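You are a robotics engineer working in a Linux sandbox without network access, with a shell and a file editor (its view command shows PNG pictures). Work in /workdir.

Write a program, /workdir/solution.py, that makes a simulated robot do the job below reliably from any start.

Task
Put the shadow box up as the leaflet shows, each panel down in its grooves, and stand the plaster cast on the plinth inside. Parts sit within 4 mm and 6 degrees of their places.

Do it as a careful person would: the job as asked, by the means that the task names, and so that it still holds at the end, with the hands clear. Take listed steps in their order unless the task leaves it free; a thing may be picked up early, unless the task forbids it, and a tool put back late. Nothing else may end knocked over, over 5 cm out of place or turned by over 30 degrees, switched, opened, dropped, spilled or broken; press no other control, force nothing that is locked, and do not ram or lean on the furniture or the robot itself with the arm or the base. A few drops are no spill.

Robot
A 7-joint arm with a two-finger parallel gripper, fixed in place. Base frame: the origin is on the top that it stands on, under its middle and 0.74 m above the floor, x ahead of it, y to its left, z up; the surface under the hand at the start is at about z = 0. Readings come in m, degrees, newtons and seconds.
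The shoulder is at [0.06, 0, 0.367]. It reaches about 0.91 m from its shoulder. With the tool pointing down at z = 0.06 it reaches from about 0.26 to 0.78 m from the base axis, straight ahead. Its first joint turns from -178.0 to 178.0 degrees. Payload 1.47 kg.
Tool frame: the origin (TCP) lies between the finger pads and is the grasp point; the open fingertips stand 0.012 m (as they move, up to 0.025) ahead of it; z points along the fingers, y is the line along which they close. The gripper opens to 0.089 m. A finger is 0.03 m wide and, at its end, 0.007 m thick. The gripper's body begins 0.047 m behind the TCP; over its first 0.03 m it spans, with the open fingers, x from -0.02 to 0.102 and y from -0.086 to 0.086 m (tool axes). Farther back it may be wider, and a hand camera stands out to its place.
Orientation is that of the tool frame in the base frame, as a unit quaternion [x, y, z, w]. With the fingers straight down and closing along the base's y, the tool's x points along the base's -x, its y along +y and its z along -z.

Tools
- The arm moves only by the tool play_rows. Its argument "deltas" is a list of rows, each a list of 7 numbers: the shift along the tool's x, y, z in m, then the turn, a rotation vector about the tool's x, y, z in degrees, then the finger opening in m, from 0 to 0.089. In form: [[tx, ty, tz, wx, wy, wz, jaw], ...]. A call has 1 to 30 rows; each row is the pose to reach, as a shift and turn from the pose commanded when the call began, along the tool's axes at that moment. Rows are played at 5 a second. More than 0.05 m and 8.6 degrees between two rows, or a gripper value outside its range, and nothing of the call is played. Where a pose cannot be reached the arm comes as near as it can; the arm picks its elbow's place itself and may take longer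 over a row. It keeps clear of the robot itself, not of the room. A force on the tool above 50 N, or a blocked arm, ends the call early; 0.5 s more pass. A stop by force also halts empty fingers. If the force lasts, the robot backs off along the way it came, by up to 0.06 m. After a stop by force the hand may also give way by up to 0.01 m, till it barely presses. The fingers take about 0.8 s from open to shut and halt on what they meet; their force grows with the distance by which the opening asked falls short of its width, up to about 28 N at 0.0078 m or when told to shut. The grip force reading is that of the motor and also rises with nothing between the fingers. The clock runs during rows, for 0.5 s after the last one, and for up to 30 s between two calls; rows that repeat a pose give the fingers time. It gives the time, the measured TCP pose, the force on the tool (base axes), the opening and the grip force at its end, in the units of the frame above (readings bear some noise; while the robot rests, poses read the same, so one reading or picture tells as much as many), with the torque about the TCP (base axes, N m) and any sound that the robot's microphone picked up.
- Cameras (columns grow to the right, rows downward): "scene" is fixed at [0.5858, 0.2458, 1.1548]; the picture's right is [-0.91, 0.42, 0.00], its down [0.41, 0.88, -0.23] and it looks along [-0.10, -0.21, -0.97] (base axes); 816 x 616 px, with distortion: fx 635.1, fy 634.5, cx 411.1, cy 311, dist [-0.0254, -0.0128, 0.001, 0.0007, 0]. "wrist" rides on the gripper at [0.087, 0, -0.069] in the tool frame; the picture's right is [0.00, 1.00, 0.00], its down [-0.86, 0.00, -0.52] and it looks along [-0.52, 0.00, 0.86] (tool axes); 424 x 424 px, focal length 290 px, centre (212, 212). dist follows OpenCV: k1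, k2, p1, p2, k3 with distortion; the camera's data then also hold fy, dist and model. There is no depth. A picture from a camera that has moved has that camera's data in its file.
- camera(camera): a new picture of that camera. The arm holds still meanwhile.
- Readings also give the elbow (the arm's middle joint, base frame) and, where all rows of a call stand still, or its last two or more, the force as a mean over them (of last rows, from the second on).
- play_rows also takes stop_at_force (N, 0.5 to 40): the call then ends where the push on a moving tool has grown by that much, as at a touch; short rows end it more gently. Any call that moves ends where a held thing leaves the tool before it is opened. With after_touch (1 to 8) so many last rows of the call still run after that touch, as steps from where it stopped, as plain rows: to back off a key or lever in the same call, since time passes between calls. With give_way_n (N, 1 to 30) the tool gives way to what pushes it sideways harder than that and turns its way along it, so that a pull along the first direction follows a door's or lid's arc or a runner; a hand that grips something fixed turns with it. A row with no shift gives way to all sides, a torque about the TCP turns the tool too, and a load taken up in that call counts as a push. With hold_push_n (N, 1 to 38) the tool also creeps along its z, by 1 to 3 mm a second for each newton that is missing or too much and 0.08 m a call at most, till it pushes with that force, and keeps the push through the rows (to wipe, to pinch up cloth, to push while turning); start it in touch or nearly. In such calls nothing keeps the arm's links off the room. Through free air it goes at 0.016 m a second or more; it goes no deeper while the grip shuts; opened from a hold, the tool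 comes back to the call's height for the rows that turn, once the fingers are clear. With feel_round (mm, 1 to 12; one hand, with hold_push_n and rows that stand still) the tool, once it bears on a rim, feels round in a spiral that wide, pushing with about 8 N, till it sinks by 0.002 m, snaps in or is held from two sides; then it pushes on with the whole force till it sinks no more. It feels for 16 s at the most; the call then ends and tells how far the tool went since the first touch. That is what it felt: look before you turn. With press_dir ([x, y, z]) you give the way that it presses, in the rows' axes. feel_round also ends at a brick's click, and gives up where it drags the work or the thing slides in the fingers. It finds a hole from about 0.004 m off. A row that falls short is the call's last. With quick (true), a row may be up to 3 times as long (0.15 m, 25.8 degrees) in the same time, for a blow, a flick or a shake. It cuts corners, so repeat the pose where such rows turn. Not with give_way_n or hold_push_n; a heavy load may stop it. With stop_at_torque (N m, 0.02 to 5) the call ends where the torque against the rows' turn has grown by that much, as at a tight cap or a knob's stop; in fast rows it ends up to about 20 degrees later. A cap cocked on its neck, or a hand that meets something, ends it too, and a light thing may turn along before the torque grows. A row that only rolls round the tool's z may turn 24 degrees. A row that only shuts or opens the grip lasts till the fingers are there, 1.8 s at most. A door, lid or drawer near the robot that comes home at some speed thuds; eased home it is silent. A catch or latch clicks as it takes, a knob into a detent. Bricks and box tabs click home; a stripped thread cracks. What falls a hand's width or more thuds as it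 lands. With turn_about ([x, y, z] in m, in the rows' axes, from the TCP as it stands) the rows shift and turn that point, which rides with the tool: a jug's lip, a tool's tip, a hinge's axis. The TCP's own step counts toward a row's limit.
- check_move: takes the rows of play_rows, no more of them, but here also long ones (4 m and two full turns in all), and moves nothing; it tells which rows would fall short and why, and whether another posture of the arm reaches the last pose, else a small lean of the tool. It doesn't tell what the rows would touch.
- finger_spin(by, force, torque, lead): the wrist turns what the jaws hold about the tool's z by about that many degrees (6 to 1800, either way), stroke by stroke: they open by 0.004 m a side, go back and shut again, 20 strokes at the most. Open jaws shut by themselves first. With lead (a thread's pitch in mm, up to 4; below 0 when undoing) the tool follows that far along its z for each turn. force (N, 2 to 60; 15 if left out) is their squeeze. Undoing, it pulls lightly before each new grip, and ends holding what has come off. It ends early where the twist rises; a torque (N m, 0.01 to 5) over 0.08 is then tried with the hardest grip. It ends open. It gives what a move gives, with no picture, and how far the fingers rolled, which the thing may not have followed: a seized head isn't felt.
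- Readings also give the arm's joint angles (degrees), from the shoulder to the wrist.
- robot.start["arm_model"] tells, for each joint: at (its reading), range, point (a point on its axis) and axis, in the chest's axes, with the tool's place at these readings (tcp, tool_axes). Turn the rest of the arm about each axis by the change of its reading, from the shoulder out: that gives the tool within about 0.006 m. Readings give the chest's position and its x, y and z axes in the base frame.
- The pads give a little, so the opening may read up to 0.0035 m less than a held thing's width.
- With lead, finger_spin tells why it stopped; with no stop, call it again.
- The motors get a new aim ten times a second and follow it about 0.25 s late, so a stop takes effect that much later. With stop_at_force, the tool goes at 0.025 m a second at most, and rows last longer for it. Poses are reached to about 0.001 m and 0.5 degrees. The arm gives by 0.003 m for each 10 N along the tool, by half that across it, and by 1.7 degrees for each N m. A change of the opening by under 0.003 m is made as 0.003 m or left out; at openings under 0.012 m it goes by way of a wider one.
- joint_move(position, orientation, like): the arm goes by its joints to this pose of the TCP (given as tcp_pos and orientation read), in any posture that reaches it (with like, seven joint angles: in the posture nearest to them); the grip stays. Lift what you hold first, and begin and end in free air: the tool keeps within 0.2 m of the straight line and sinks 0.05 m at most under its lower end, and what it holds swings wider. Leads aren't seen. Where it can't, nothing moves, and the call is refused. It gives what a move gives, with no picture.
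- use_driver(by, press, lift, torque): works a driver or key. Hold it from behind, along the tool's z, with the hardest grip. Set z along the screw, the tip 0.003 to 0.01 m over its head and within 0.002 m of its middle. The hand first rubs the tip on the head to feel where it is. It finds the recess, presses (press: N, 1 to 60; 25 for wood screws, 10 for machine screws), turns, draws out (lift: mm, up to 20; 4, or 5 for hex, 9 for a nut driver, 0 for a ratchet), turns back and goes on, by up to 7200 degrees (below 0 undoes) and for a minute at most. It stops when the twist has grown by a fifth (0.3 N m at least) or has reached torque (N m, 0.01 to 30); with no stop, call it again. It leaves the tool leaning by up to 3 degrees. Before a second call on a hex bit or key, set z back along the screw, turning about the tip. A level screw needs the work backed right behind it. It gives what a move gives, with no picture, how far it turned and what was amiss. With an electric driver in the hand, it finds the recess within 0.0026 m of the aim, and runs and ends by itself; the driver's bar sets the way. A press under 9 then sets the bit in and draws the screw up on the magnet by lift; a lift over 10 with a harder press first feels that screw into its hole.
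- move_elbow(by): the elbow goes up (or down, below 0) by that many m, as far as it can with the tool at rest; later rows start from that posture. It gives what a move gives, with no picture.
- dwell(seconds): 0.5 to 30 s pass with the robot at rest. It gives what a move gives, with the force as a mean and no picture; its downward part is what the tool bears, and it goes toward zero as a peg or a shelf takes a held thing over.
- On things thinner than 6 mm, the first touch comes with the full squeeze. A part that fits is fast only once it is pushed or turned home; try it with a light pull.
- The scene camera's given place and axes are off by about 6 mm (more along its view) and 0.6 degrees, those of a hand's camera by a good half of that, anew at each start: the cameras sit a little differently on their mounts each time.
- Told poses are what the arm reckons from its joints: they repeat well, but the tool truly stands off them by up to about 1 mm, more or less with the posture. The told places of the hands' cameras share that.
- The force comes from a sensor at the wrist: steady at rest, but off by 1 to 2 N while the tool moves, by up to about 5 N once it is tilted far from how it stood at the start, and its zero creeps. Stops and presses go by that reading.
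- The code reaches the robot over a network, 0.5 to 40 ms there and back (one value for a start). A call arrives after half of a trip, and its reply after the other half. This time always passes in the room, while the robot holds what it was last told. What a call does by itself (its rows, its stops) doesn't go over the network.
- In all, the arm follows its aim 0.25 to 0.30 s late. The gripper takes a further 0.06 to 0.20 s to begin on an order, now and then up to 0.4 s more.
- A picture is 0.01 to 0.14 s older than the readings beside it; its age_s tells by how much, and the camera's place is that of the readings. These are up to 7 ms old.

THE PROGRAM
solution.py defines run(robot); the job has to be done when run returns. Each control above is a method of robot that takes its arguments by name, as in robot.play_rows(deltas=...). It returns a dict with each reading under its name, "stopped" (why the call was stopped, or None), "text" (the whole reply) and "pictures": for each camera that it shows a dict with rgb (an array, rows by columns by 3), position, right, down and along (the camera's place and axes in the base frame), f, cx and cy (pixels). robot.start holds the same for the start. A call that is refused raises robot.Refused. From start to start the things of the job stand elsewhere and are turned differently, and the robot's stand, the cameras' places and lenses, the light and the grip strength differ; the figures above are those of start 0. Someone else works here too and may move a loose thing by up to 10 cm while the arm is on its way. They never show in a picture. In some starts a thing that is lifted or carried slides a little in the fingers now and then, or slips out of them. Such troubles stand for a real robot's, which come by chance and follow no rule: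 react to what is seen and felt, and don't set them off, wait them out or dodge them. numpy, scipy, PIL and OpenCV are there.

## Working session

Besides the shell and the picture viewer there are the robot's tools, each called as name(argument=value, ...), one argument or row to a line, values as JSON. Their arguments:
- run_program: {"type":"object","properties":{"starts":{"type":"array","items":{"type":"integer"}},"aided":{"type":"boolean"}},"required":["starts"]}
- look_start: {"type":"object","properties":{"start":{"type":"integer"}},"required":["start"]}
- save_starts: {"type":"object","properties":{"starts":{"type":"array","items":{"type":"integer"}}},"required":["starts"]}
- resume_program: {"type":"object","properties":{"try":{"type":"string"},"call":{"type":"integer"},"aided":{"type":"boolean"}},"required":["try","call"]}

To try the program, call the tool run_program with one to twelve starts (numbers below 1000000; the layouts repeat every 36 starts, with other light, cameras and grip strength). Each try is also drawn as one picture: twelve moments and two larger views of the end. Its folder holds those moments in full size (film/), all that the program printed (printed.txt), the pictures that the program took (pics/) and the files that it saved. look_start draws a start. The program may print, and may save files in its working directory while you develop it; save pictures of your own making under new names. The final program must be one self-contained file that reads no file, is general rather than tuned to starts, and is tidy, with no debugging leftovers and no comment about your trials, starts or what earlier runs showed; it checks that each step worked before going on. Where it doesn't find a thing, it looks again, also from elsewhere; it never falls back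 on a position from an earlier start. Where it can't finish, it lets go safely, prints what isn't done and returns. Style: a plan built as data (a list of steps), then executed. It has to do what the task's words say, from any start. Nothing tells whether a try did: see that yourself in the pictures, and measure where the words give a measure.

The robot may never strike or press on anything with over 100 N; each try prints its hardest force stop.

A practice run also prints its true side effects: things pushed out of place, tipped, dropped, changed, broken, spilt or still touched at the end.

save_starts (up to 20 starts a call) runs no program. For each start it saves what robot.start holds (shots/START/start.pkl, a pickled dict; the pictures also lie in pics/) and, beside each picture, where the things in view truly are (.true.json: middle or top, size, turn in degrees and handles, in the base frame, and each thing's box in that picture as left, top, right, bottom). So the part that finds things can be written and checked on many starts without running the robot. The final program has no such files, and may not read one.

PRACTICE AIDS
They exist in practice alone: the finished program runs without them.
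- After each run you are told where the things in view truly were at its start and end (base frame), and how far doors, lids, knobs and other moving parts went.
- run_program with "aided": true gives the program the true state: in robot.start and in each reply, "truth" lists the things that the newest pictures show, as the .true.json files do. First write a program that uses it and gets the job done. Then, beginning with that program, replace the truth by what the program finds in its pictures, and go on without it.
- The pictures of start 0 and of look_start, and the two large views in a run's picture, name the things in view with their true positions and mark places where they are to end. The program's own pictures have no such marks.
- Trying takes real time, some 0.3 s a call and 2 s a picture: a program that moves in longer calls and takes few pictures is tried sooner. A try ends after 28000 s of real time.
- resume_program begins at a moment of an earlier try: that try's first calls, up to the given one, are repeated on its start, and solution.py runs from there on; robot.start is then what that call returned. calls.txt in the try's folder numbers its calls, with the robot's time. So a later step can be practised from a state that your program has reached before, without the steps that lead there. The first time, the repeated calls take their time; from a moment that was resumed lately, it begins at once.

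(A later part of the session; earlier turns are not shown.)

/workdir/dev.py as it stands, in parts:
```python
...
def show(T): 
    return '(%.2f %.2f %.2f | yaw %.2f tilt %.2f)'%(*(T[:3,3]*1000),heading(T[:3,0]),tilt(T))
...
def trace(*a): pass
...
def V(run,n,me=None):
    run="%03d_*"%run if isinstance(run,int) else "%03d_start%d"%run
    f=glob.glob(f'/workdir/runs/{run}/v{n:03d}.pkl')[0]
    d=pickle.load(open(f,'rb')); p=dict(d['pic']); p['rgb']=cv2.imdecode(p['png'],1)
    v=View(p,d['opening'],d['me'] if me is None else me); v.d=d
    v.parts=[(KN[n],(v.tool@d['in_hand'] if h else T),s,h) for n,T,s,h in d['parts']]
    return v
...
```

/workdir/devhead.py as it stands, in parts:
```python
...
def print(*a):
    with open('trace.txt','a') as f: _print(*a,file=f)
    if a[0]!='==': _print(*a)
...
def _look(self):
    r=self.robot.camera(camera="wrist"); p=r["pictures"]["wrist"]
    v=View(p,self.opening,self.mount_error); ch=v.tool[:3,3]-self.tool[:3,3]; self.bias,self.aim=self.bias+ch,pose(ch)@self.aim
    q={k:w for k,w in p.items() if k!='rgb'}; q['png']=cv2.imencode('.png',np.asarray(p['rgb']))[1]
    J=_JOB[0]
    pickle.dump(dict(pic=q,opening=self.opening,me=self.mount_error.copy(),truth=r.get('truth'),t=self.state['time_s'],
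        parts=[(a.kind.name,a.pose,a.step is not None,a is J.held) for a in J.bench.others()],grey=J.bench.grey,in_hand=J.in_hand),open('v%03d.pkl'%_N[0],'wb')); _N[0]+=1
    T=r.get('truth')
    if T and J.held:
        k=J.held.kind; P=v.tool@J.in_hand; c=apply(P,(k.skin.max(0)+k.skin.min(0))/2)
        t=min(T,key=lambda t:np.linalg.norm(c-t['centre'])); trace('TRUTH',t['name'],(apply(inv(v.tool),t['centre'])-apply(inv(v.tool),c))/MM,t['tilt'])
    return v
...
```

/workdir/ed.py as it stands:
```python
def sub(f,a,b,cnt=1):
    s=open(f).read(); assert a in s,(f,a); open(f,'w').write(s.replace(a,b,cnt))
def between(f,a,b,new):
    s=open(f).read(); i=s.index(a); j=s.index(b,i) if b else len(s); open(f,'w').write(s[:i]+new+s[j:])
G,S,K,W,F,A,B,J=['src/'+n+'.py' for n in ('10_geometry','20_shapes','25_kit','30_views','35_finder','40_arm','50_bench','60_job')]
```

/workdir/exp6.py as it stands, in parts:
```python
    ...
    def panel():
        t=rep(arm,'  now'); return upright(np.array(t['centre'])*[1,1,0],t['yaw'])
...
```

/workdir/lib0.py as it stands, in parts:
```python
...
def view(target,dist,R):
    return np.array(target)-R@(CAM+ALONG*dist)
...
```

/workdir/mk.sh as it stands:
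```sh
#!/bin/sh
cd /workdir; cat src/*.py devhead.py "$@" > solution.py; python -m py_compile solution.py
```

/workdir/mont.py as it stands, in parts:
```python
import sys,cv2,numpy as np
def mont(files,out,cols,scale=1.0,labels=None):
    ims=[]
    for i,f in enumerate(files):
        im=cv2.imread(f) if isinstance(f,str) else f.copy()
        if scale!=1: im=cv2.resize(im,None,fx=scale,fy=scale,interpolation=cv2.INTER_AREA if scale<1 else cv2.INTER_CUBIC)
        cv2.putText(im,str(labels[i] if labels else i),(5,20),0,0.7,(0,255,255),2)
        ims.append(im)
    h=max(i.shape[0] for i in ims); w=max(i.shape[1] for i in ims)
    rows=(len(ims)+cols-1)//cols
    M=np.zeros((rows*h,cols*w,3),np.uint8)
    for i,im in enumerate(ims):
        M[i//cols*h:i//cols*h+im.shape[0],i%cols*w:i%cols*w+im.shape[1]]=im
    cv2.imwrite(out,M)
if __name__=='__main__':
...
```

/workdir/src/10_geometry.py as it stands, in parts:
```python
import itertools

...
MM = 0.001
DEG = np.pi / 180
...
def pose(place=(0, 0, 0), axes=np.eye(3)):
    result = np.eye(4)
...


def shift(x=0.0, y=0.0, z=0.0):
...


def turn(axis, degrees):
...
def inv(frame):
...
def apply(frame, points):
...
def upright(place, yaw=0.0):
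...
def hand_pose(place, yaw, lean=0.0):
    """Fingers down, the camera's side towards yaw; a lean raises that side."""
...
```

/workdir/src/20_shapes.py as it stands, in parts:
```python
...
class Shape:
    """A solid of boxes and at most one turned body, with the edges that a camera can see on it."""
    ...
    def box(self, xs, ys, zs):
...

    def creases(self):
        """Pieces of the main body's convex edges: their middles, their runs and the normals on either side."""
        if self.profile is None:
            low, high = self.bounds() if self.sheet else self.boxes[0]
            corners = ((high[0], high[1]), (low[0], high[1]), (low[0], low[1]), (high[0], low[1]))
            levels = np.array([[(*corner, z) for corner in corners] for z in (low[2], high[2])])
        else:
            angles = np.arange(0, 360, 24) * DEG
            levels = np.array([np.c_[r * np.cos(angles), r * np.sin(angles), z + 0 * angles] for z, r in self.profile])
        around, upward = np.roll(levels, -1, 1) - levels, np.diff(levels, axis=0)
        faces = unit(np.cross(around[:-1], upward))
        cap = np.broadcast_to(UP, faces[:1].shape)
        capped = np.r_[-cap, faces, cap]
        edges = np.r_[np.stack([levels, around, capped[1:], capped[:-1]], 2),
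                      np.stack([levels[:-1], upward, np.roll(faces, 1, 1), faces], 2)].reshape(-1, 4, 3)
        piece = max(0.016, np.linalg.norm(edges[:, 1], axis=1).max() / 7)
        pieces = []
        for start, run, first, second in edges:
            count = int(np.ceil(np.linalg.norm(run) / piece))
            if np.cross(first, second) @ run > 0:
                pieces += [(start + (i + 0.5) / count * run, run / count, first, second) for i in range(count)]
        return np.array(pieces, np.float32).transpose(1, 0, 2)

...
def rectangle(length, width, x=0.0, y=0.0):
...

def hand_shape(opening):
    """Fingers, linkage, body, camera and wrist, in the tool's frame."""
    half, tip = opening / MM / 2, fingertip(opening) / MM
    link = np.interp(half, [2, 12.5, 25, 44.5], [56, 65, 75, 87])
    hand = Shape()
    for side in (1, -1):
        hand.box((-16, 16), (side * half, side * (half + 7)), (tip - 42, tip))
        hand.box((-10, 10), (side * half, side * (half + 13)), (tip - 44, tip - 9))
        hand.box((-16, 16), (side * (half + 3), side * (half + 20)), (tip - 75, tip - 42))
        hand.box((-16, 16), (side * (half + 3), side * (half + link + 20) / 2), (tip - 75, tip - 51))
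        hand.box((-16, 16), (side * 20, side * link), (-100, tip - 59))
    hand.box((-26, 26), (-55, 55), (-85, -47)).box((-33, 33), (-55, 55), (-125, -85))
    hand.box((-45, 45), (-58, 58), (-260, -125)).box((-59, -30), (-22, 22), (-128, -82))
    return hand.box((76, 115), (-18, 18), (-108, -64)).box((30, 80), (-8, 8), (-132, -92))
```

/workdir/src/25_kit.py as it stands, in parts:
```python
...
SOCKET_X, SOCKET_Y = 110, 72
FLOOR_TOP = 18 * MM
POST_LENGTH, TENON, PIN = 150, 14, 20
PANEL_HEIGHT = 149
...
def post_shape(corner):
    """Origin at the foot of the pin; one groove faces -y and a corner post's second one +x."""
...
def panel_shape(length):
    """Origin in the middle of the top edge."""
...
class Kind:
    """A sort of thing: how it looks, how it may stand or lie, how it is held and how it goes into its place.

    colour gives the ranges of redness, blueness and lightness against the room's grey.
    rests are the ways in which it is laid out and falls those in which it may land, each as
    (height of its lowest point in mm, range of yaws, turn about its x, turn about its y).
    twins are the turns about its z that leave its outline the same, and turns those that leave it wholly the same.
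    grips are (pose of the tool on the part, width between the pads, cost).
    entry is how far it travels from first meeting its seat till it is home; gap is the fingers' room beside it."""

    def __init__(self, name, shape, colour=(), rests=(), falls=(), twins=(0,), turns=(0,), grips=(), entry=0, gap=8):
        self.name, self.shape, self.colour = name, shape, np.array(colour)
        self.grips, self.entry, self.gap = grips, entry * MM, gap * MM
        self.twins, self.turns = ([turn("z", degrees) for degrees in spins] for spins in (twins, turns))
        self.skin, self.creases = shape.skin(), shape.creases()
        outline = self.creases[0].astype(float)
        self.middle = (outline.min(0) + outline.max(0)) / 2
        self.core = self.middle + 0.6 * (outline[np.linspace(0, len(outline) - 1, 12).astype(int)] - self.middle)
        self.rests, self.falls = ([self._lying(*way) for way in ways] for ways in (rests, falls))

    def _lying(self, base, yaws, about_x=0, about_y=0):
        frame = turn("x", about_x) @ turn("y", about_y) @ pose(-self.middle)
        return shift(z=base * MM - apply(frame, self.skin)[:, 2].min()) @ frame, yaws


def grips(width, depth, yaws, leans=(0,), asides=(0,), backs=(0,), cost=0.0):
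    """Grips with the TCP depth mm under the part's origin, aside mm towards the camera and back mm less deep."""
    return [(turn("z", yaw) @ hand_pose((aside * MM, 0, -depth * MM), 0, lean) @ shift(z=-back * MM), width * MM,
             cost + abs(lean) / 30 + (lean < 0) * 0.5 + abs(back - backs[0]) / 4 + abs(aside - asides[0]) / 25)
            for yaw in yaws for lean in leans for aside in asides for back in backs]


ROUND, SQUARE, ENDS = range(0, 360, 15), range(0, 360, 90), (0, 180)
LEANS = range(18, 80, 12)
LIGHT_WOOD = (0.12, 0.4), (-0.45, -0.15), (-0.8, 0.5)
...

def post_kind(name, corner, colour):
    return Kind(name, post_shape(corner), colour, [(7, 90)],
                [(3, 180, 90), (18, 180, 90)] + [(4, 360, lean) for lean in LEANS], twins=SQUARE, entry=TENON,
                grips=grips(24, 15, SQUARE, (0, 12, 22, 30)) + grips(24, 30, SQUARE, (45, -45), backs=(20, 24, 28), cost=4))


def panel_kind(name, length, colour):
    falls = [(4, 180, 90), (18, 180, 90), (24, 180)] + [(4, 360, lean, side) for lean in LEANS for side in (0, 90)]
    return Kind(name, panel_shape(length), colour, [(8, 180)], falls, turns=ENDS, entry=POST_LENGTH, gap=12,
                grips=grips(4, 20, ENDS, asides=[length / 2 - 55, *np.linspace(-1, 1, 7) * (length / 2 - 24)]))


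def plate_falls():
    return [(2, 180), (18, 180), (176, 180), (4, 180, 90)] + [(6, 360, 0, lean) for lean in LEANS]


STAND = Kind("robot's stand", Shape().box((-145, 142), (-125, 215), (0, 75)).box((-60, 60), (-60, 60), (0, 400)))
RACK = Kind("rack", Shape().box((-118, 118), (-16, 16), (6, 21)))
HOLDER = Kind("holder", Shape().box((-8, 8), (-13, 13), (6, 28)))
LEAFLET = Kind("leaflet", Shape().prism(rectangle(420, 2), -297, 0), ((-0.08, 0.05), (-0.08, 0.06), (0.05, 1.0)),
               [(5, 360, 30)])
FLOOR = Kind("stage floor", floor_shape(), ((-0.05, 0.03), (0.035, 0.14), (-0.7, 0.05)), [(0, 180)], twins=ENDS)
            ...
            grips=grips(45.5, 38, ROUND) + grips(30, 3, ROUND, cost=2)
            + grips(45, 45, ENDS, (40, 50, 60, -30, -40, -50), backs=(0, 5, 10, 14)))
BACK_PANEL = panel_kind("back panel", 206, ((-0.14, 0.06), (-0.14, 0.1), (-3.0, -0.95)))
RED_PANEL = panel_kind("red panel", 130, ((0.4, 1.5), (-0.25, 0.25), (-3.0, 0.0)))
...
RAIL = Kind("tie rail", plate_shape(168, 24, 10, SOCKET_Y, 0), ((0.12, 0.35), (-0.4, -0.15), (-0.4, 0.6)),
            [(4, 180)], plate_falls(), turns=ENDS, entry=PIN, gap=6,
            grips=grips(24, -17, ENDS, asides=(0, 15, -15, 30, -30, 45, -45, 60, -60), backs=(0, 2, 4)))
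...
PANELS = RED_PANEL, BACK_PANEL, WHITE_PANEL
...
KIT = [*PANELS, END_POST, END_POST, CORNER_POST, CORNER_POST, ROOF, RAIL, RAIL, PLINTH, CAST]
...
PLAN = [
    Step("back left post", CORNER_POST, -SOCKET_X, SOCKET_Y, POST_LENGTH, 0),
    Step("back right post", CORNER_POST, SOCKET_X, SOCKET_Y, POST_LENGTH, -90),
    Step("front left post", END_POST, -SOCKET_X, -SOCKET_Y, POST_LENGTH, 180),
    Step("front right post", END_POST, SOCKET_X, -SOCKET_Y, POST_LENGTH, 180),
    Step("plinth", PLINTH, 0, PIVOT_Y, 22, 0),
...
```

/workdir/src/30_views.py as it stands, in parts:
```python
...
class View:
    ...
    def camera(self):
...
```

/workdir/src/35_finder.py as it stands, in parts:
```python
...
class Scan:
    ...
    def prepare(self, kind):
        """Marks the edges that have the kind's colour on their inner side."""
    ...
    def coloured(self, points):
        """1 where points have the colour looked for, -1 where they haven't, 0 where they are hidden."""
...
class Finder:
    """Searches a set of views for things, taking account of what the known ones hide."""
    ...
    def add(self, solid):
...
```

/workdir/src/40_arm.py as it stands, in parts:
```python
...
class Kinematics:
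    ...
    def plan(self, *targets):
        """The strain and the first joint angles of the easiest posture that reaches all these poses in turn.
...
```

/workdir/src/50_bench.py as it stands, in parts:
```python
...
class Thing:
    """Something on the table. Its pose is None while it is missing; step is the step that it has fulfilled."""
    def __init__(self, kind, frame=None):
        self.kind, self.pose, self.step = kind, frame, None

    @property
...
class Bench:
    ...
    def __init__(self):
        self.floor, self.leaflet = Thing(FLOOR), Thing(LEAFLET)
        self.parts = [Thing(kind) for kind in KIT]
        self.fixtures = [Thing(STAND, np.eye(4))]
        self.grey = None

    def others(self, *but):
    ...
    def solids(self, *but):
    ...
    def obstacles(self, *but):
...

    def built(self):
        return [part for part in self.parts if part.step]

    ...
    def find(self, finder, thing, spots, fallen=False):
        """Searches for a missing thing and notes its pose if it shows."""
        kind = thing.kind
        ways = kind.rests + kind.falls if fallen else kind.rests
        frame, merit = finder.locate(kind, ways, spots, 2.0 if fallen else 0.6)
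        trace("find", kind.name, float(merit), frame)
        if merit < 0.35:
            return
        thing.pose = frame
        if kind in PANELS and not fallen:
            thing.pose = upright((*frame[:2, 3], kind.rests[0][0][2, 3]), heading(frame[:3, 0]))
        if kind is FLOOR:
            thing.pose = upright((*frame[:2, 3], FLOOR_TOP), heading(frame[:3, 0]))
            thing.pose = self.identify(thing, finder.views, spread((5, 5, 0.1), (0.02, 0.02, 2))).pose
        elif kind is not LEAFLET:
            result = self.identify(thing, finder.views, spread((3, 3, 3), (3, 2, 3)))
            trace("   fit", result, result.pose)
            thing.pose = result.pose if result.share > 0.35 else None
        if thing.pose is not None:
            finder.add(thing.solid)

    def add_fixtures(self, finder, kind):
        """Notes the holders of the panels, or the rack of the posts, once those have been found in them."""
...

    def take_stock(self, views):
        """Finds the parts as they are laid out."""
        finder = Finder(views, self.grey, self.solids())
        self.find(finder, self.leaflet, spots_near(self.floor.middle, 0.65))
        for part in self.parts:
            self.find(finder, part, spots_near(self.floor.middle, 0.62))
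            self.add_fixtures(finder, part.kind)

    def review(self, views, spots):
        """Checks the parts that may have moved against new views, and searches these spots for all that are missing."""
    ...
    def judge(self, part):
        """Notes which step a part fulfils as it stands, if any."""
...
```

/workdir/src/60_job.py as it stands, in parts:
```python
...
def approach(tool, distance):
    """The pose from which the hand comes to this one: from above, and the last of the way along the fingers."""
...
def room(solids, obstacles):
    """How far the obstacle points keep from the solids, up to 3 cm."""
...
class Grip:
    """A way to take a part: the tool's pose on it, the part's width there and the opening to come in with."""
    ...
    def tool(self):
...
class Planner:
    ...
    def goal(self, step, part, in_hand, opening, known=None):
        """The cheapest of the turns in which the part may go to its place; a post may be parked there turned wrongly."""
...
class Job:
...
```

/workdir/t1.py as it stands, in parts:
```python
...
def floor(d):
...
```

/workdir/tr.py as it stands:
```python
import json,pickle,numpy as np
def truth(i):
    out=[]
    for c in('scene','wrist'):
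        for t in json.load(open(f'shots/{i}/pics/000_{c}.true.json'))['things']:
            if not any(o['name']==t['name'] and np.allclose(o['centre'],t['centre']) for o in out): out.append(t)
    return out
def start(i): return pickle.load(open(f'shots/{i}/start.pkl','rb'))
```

```bash
cd /workdir && export OMP_NUM_THREADS=1 OPENBLAS_NUM_THREADS=1 && cat >> dev.py <<'E'
class _R: pass
def job_at(run,n):
    from tr import start
    r=_R(); r.start=start(0); v=V(run,n); j=Job(r); b=j.bench; b.parts=[]; b.fixtures=[]; b.grey=v.d['grey']; j.arm.mount_error[:]=v.mount_error
    for k,T,s,h in v.parts:
        if k is FLOOR: b.floor.pose=T
        elif k is LEAFLET: b.leaflet.pose=T
        elif k in KIT: b.parts.append(Thing(k,T))
        else: b.fixtures.append(Thing(k,T))
    for p in b.parts: b.judge(p)
    for k in set(KIT):
        b.parts+=[Thing(k) for _ in range(KIT.count(k)-sum(p.kind is k for p in b.parts))]
    return j,v
def lastv(run): return len(glob.glob('/workdir/runs/%03d_start%d/v*.pkl'%run))-1
E
cat > tmp/a.py <<'E'
import sys; sys.path.insert(0,'/workdir')
from dev import *
j,v=job_at((19,53),lastv((19,53))); b=j.bench
for t in b.others(): 
    if not t.step: print(t.kind.name,show(t.pose))
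p=[p for p in b.parts if p.kind is RAIL and not p.step][0]; ob=b.obstacles(p)
for on,w,c in RAIL.grips[:27:3]:
    g=Grip(p,on,w,2.5*MM); T=g.tool()
    print(on[:3,3]*1000,room([(hand_shape(g.opening),T)],ob)/MM,j.arm.kinematics.plan(approach(T,0.1),T)[0], j.planner.goal(PLAN[10],p,inv(on),g.opening)[0])
from tr import truth
print([(t['centre'],t['size'],t['yaw']) for s in (0,1,6,17) for t in truth(s) if t['name']=='parts board'])
E
python tmp/a.py; grep -A5 "== plaster" runs/019_start53/trace.txt | cut -c1-140;  grep -A16 "== plaster" runs/019_start53/trace.txt | tail -11| cut -c1-140
```

```text
robot's stand (0.00 0.00 0.00 | yaw 0.00 tilt 0.00)
holder (167.76 252.24 0.00 | yaw 40.35 tilt 0.00)
holder (227.20 302.74 0.00 | yaw 40.35 tilt 0.00)
holder (92.13 306.11 0.00 | yaw 40.45 tilt 0.00)
holder (186.18 386.30 0.00 | yaw 40.45 tilt 0.00)
holder (224.04 183.52 0.00 | yaw 40.86 tilt 0.00)
holder (283.03 234.56 0.00 | yaw 40.86 tilt 0.00)
rack (722.56 -188.66 0.00 | yaw 45.08 tilt 0.00)
leaflet (343.42 -384.53 262.57 | yaw -48.07 tilt 30.13)
stage floor (415.70 60.42 18.03 | yaw 39.92 tilt 0.04)
roof shade (568.31 -67.46 20.35 | yaw -134.84 tilt 0.46)
tie rail (730.49 -121.95 15.16 | yaw 44.23 tilt 0.98)
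[ 0.  0. 17.] -2.1739532962857 0.0065709243092635745 0.00045473414639781156
[15.  0. 17.] -2.3675642946112996 0.006320946433592288 0.00046824029117816543
[-15.   0.  17.] -1.8835367987973006 0.006821237928069143 0.0004409682799923797
[30.  0. 17.] -2.561175292936677 0.006068866146125483 0.000481440746167665
[-30.   0.  17.] -1.689925800471923 0.007072966378451405 0.00042699199028762414
[45.  0. 17.] -2.7547862912623877 0.5263294633873543 1.463194493125788
[-45.   0.  17.] -1.4963148021463235 0.007326518744069184 1.4631318740536543
[60.  0. 17.] -3.045202788750898 inf 1.4631796595692719
[-60.   0.  17.] -1.3027038038207241 0.007581892135355539 1.4631185486469591
[([0.639, -0.139, 0.011], [0.26, 0.31, 0.021], 136.0), ([0.212, 0.335, 0.014], [0.26, 0.31, 0.028], 136.0), ([0.372, -0.53, 0.011], [0.26, 0.31, 0.021], 90.0), ([0.632, -0.133, 0.011], [0.26, 0.31, 0.021], 135.0)]
== plaster cast
  t239 v34 choose: 5.7315 [ -8.66 0. -40. 155.88 0. 90. ] 0.0610
  t245 v35 pick: share 0.86 sup 173 [ 0.13 0.35 -1.47 2.41 -0.15 0. ]
  t247 v36 still: share 0.83 sup 129 [-0.04 1. 1.08 -0.09 0.02 -0. ]
  t247 v36 pick: share 0.79 sup 300 [-0.03 0.77 0.62 -0.2 -0.02 0. ]
  t252 v36 grip: 0.0444 [0.1, 0.0, 0.2]
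  t262 v37 TRUTH: plaster cast [ 0.61 -1.16 -0.3 ] 1
  t262 v37 held: share 0.95 sup 90 [ 0.59 -0.46 -0.31 0.15 0.11 0.19]
  t262 v37 slid: share 0.95 sup 89 [ 0.6 -0.38 -0.3 0.52 0.13 -0.05] 49 49
  t262 v37 built: share 0.77 sup 676 [ 1.19 -0.7 -0. -0.01 -0.06 -0.03]
  t262 v37 plinth: share 0.72 sup 25 [-0.71  0.28]
  t265 v37 down: [-0.28  0.09 12.19] [-0.2, 0.2, -0.3] False
  t268 v37 down: [-0.05 -0.24  0.31] [-0.4, 0.2, 0.6] True
  t271 v38 check: share 0.97 sup 100 [-0.43 0.47 0.26 -0.27 -0.09 0. ]
== back panel
  t271 v38 choose: 0.0310 [ 48. 0. -20. 180. 0. 0.] 0.0280
  t278 v39 pick: share 0.68 sup 168 [ 0.09 1.47 -0.05 0.25 0.07 -0.11]
```

```bash
cd /workdir && export OMP_NUM_THREADS=1 OPENBLAS_NUM_THREADS=1 && cp -r src tmp/src_021 && python - <<'E'
from ed import *
# ---- kit
between(K,"def grips(","ROUND, SQUARE",'''class Hold:
    """A way to hold a part: the tool's pose on it, the width between the pads and how little it is liked.

    clear is how far the hand draws back till the fingers are clear of the part. With a hold that isn't direct,
    the part has to be put down and taken anew before it can go into its place."""

    def __init__(self, on_part, width, cost, clear=40, direct=True):
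        self.on_part = self.way_in = self.raised = on_part
        self.width = self.span = width * MM
        self.cost, self.clear, self.direct = cost, max(clear, 40) * MM, direct


def holds(width, depth, yaws, leans=(0,), asides=(0,), backs=(0,), cost=0.0, direct=True):
    """Holds with the TCP depth mm under the part's origin, aside mm towards the camera and back mm less deep."""
    return [Hold(turn("z", yaw) @ hand_pose((aside * MM, 0, -depth * MM), 0, lean) @ shift(z=-back * MM), width,
                 cost + abs(lean) / 30 + (lean < 0) * 0.5 + abs(back - backs[0]) / 4 + abs(aside - asides[0]) / 25,
                 min(depth - back + 32, 65), direct)
            for yaw in yaws for lean in leans for aside in asides for back in backs]


def edge_holds(edge, length, height, cost):
    """Holds on one edge of a fallen panel. Where the hand can't lie in the panel's plane, it comes in tipped
    about the edge, with one finger under it, and then raises the panel about its far edge."""
    found = []
    for yaw, aside, lean, depth, tipped in itertools.product(ENDS, np.linspace(-1, 1, 7) * (length / 2 - 18), (0, 30, -30, 55, -55),
                                                             (20, 5, -5, -13), (0, 20, -20, 33, -33, 45, -45)):
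        on_edge = turn("z", yaw) @ hand_pose((aside * MM, 0, -depth * MM), 0, lean)
        covered = depth + 25 * np.cos(lean * DEG) + 16 * abs(np.sin(lean * DEG))
        hold = Hold(edge @ on_edge, 4, cost + abs(aside) / 80 + abs(lean) / 30 + (20 - depth) ** 2 / 300 + abs(tipped) / 20, 65, False)
        across = covered * np.tan(tipped * DEG) * MM
        hold.span += abs(across)
        hold.way_in = edge @ turn("x", tipped) @ shift(y=-across / 2) @ on_edge
        hold.raised = edge @ shift(z=-height * MM) @ turn("x", tipped) @ shift(z=height * MM) @ on_edge
        found.append(hold)
    return found


''')
between(K,"def post_kind","def plate_falls",'''def post_kind(name, corner, colour):
    ways = holds(24, 20, SQUARE, (0, 12, 22, 30)) + holds(24, 30, SQUARE, (45, -45, 60, -60), backs=(16, 20, 24, 28), cost=3)
    ways += [hold for depth in (80, 50, 110) for hold in holds(24, depth, SQUARE, (90, -90), backs=(15, 19), cost=9, direct=False)]
    return Kind(name, post_shape(corner), colour, [(7, 90)], [(0, 180, 90), (6, 180, 90), (18, 180, 90)] + [(4, 360, lean) for lean in LEANS],
                twins=SQUARE, entry=TENON, holds=ways)


def side_edge(length, side):
    """The frame of a panel's upright edge, set like the panel's own frame on its top edge."""
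    return shift(side * length / 2 * MM, 0, -PANEL_HEIGHT / 2 * MM) @ turn("y", side * 90)


def panel_kind(name, length, colour):
    falls = [(2, 180, 90), (18, 180, 90), (24, 180)] + [(4, 360, lean, side) for lean in LEANS for side in (0, 90)]
    ways = holds(4, 30, ENDS, asides=length / 2 - np.array([55, 40, 25])) + edge_holds(np.eye(4), length, PANEL_HEIGHT, 9)
    ways += [hold for side in (1, -1) for hold in edge_holds(side_edge(length, side), PANEL_HEIGHT, length, 10)]
    return Kind(name, panel_shape(length), colour, [(8, 180)], falls, turns=ENDS, entry=POST_LENGTH, gap=12, holds=ways)


''')
s=open(K).read()
s=s.replace("grips=grips(","holds=holds(").replace("+ grips(","+ holds(").replace("grips=()","holds=()").replace("self.grips, self.entry, self.gap = grips,","self.holds, self.entry, self.gap = sorted(holds, key=lambda hold: hold.cost),")
s=s.replace("    grips are (pose of the tool on the part, width between the pads, cost).\n","")
s=s.replace("backs=(0, 5, 10, 14)))","backs=(0, 5, 10, 14))\n            + holds(45, 45, ENDS, (90, -90), backs=(5, 10), cost=9, direct=False))")
s=s.replace("LEANS = range(18, 80, 12)","LEANS = range(12, 90, 10)")
s=s.replace('LEAFLET = Kind(','BOARD = Kind("parts board", Shape().box((-130, 130), (-155, 155), (0, 6)), ((-0.6, -0.12), (0.1, 0.5), (-2.0, 0.5)))\nLEAFLET = Kind(')
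open(K,'w').write(s)
sub(S,"def hand_shape(opening):","@functools.lru_cache(200)\ndef hand_shape(opening):")
sub(G,"import itertools","import functools\nimport itertools")
sub(S,"    def creases(self):",'''    @functools.cached_property
    def corners(self):
        return np.array([corner for box in self.boxes for corner in itertools.product(*box.T)])

    def creases(self):''')
# ---- bench
sub(B,"        self.grey = None\n","        self.boards, self.grey = [], None\n")
sub(B,"    def built(self):",'''    def ground(self, points):
        """The height of the table or board under each point."""
        heights = np.zeros(len(points))
        for frame, half in self.boards:
            heights[(abs(apply(inv(frame), points)[:, :2]) < half).all(1)] = BOARD_TOP
        return heights

    def on_table(self, points):
        """Which points lie among the things that stand on the table, and so surely over it."""
        outlines = [apply(frame, np.c_[rectangle(*2 * half), np.zeros(4)]) for frame, half in self.boards]
        outlines += [apply(thing.pose, thing.kind.shape.corners) for thing in (self.floor, self.fixtures[0])]
        sides = ConvexHull(np.concatenate(outlines)[:, :2]).equations
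        return (points[..., :2] @ sides[:, :2].T + sides[:, 2]).max(-1) < 0

    def built(self):''')
sub(K,"FLOOR_TOP = 18 * MM","FLOOR_TOP, BOARD_TOP = 18 * MM, 6 * MM")
sub(B,"    def take_stock(self, views):",'''    def find_boards(self, finder):
        ticks = np.arange(-1, 1, 0.005)
        points = np.stack(np.meshgrid(ticks, ticks, [BOARD_TOP]), -1).reshape(-1, 3)
        votes = np.zeros(len(points))
        for scan in finder.scans:
            scan.prepare(BOARD)
            votes += scan.coloured(points) * (np.linalg.norm(points - scan.view.camera[:3, 3], axis=1) < 0.9)
        blue = cv2.morphologyEx(np.uint8(votes > 0).reshape(len(ticks), -1), cv2.MORPH_OPEN, np.ones((3, 3)))
        blue = cv2.morphologyEx(blue, cv2.MORPH_CLOSE, np.ones((9, 9)))
        for outline in sorted(cv2.findContours(blue, cv2.RETR_EXTERNAL, cv2.CHAIN_APPROX_SIMPLE)[0], key=cv2.contourArea)[-2:]:
            middle, size, yaw = cv2.minAreaRect(np.float32(ticks[outline]))
            self.boards.append((upright((*middle, 0), yaw), np.array(size) / 2))
            trace("board", *self.boards[-1])

    def take_stock(self, views):''')
sub(B,"            self.add_fixtures(finder, part.kind)\n","            self.add_fixtures(finder, part.kind)\n        self.find_boards(finder)\n")
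sub(B,"        self.kind, self.pose, self.step = kind, frame, None\n","        self.kind, self.pose, self.step, self.views = kind, frame, None, []\n")
sub(B,'''        if thing.pose is not None:
            finder.add(thing.solid)
''','''        if thing.pose is not None:
            finder.add(thing.solid)
            thing.views = finder.views if fallen else []
''')
sub(B,'''            thing.pose = result.pose if result.share > 0.35 else None
''','''            thing.pose = result.pose if result.share > 0.35 else None
        if thing.pose is not None and kind in PANELS and thing.pose[2, 2] < 0:
            thing.pose = thing.pose @ pose(2 * kind.middle) @ turn("x", 180)
''')
sub('devhead.py',"grey=J.bench.grey,","grey=J.bench.grey,boards=J.bench.boards,")
sub('dev.py',"b.grey=v.d['grey'];","b.grey=v.d['grey']; b.boards=v.d.get('boards',[]);")
E
cat > tmp/a.py <<'E'
import sys,time; sys.path.insert(0,'/workdir')
t0=time.time()
from dev import *
print(time.time()-t0,len(RED_PANEL.holds))
from tr import truth
for r in (53,60,76,77,81):
    j,v=job_at((19,r),14); vs=[V((19,r),n,v.mount_error) for n in range(3,13)]
    t0=time.time(); j.bench.find_boards(Finder(vs,j.bench.grey,j.bench.solids()))
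    print(r,[(show(f),h*2000) for f,h in j.bench.boards],[(t['centre'],t['yaw']) for t in truth(r%36) if t['name']=='parts board'],time.time()-t0)
E
python tmp/a.py
```

```text
2.5353357791900635 5886
53 [('(630.00 -132.50 0.00 | yaw 45.00 tilt 0.00)', array([321.73, 265.17])), ('(226.10 305.74 0.00 | yaw 40.24 tilt 0.00)', array([319.74, 269.24]))] [([0.632, -0.133, 0.011], 135.0)] 2.9572434425354004
60 [('(297.53 -466.32 0.00 | yaw 3.24 tilt 0.00)', array([320.05, 265.33])), ('(331.09 163.25 0.00 | yaw 3.47 tilt 0.00)', array([317.75, 270.41]))] [([0.297, -0.468, 0.011], 93.0)] 2.811227560043335
76 [('(354.90 -545.70 0.00 | yaw 81.87 tilt 0.00)', array([265.87, 319.61])), ('(363.80 48.59 0.00 | yaw 88.78 tilt 0.00)', array([267.92, 315.89]))] [([0.355, -0.547, 0.011], 82.0)] 3.3632700443267822
77 [('(324.18 -516.40 0.00 | yaw 2.91 tilt 0.00)', array([318.83, 263.22])), ('(357.50 60.00 0.00 | yaw 0.00 tilt 0.00)', array([315., 270.]))] [([0.358, 0.062, 0.014], 89.0)] 3.2356138229370117
81 [('(339.96 -415.45 0.00 | yaw 84.81 tilt 0.00)', array([268.89, 320.5 ])), ('(357.50 172.50 0.00 | yaw 90.00 tilt 0.00)', array([265., 315.]))] [([0.339, -0.417, 0.011], 85.0)] 3.194230556488037
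```

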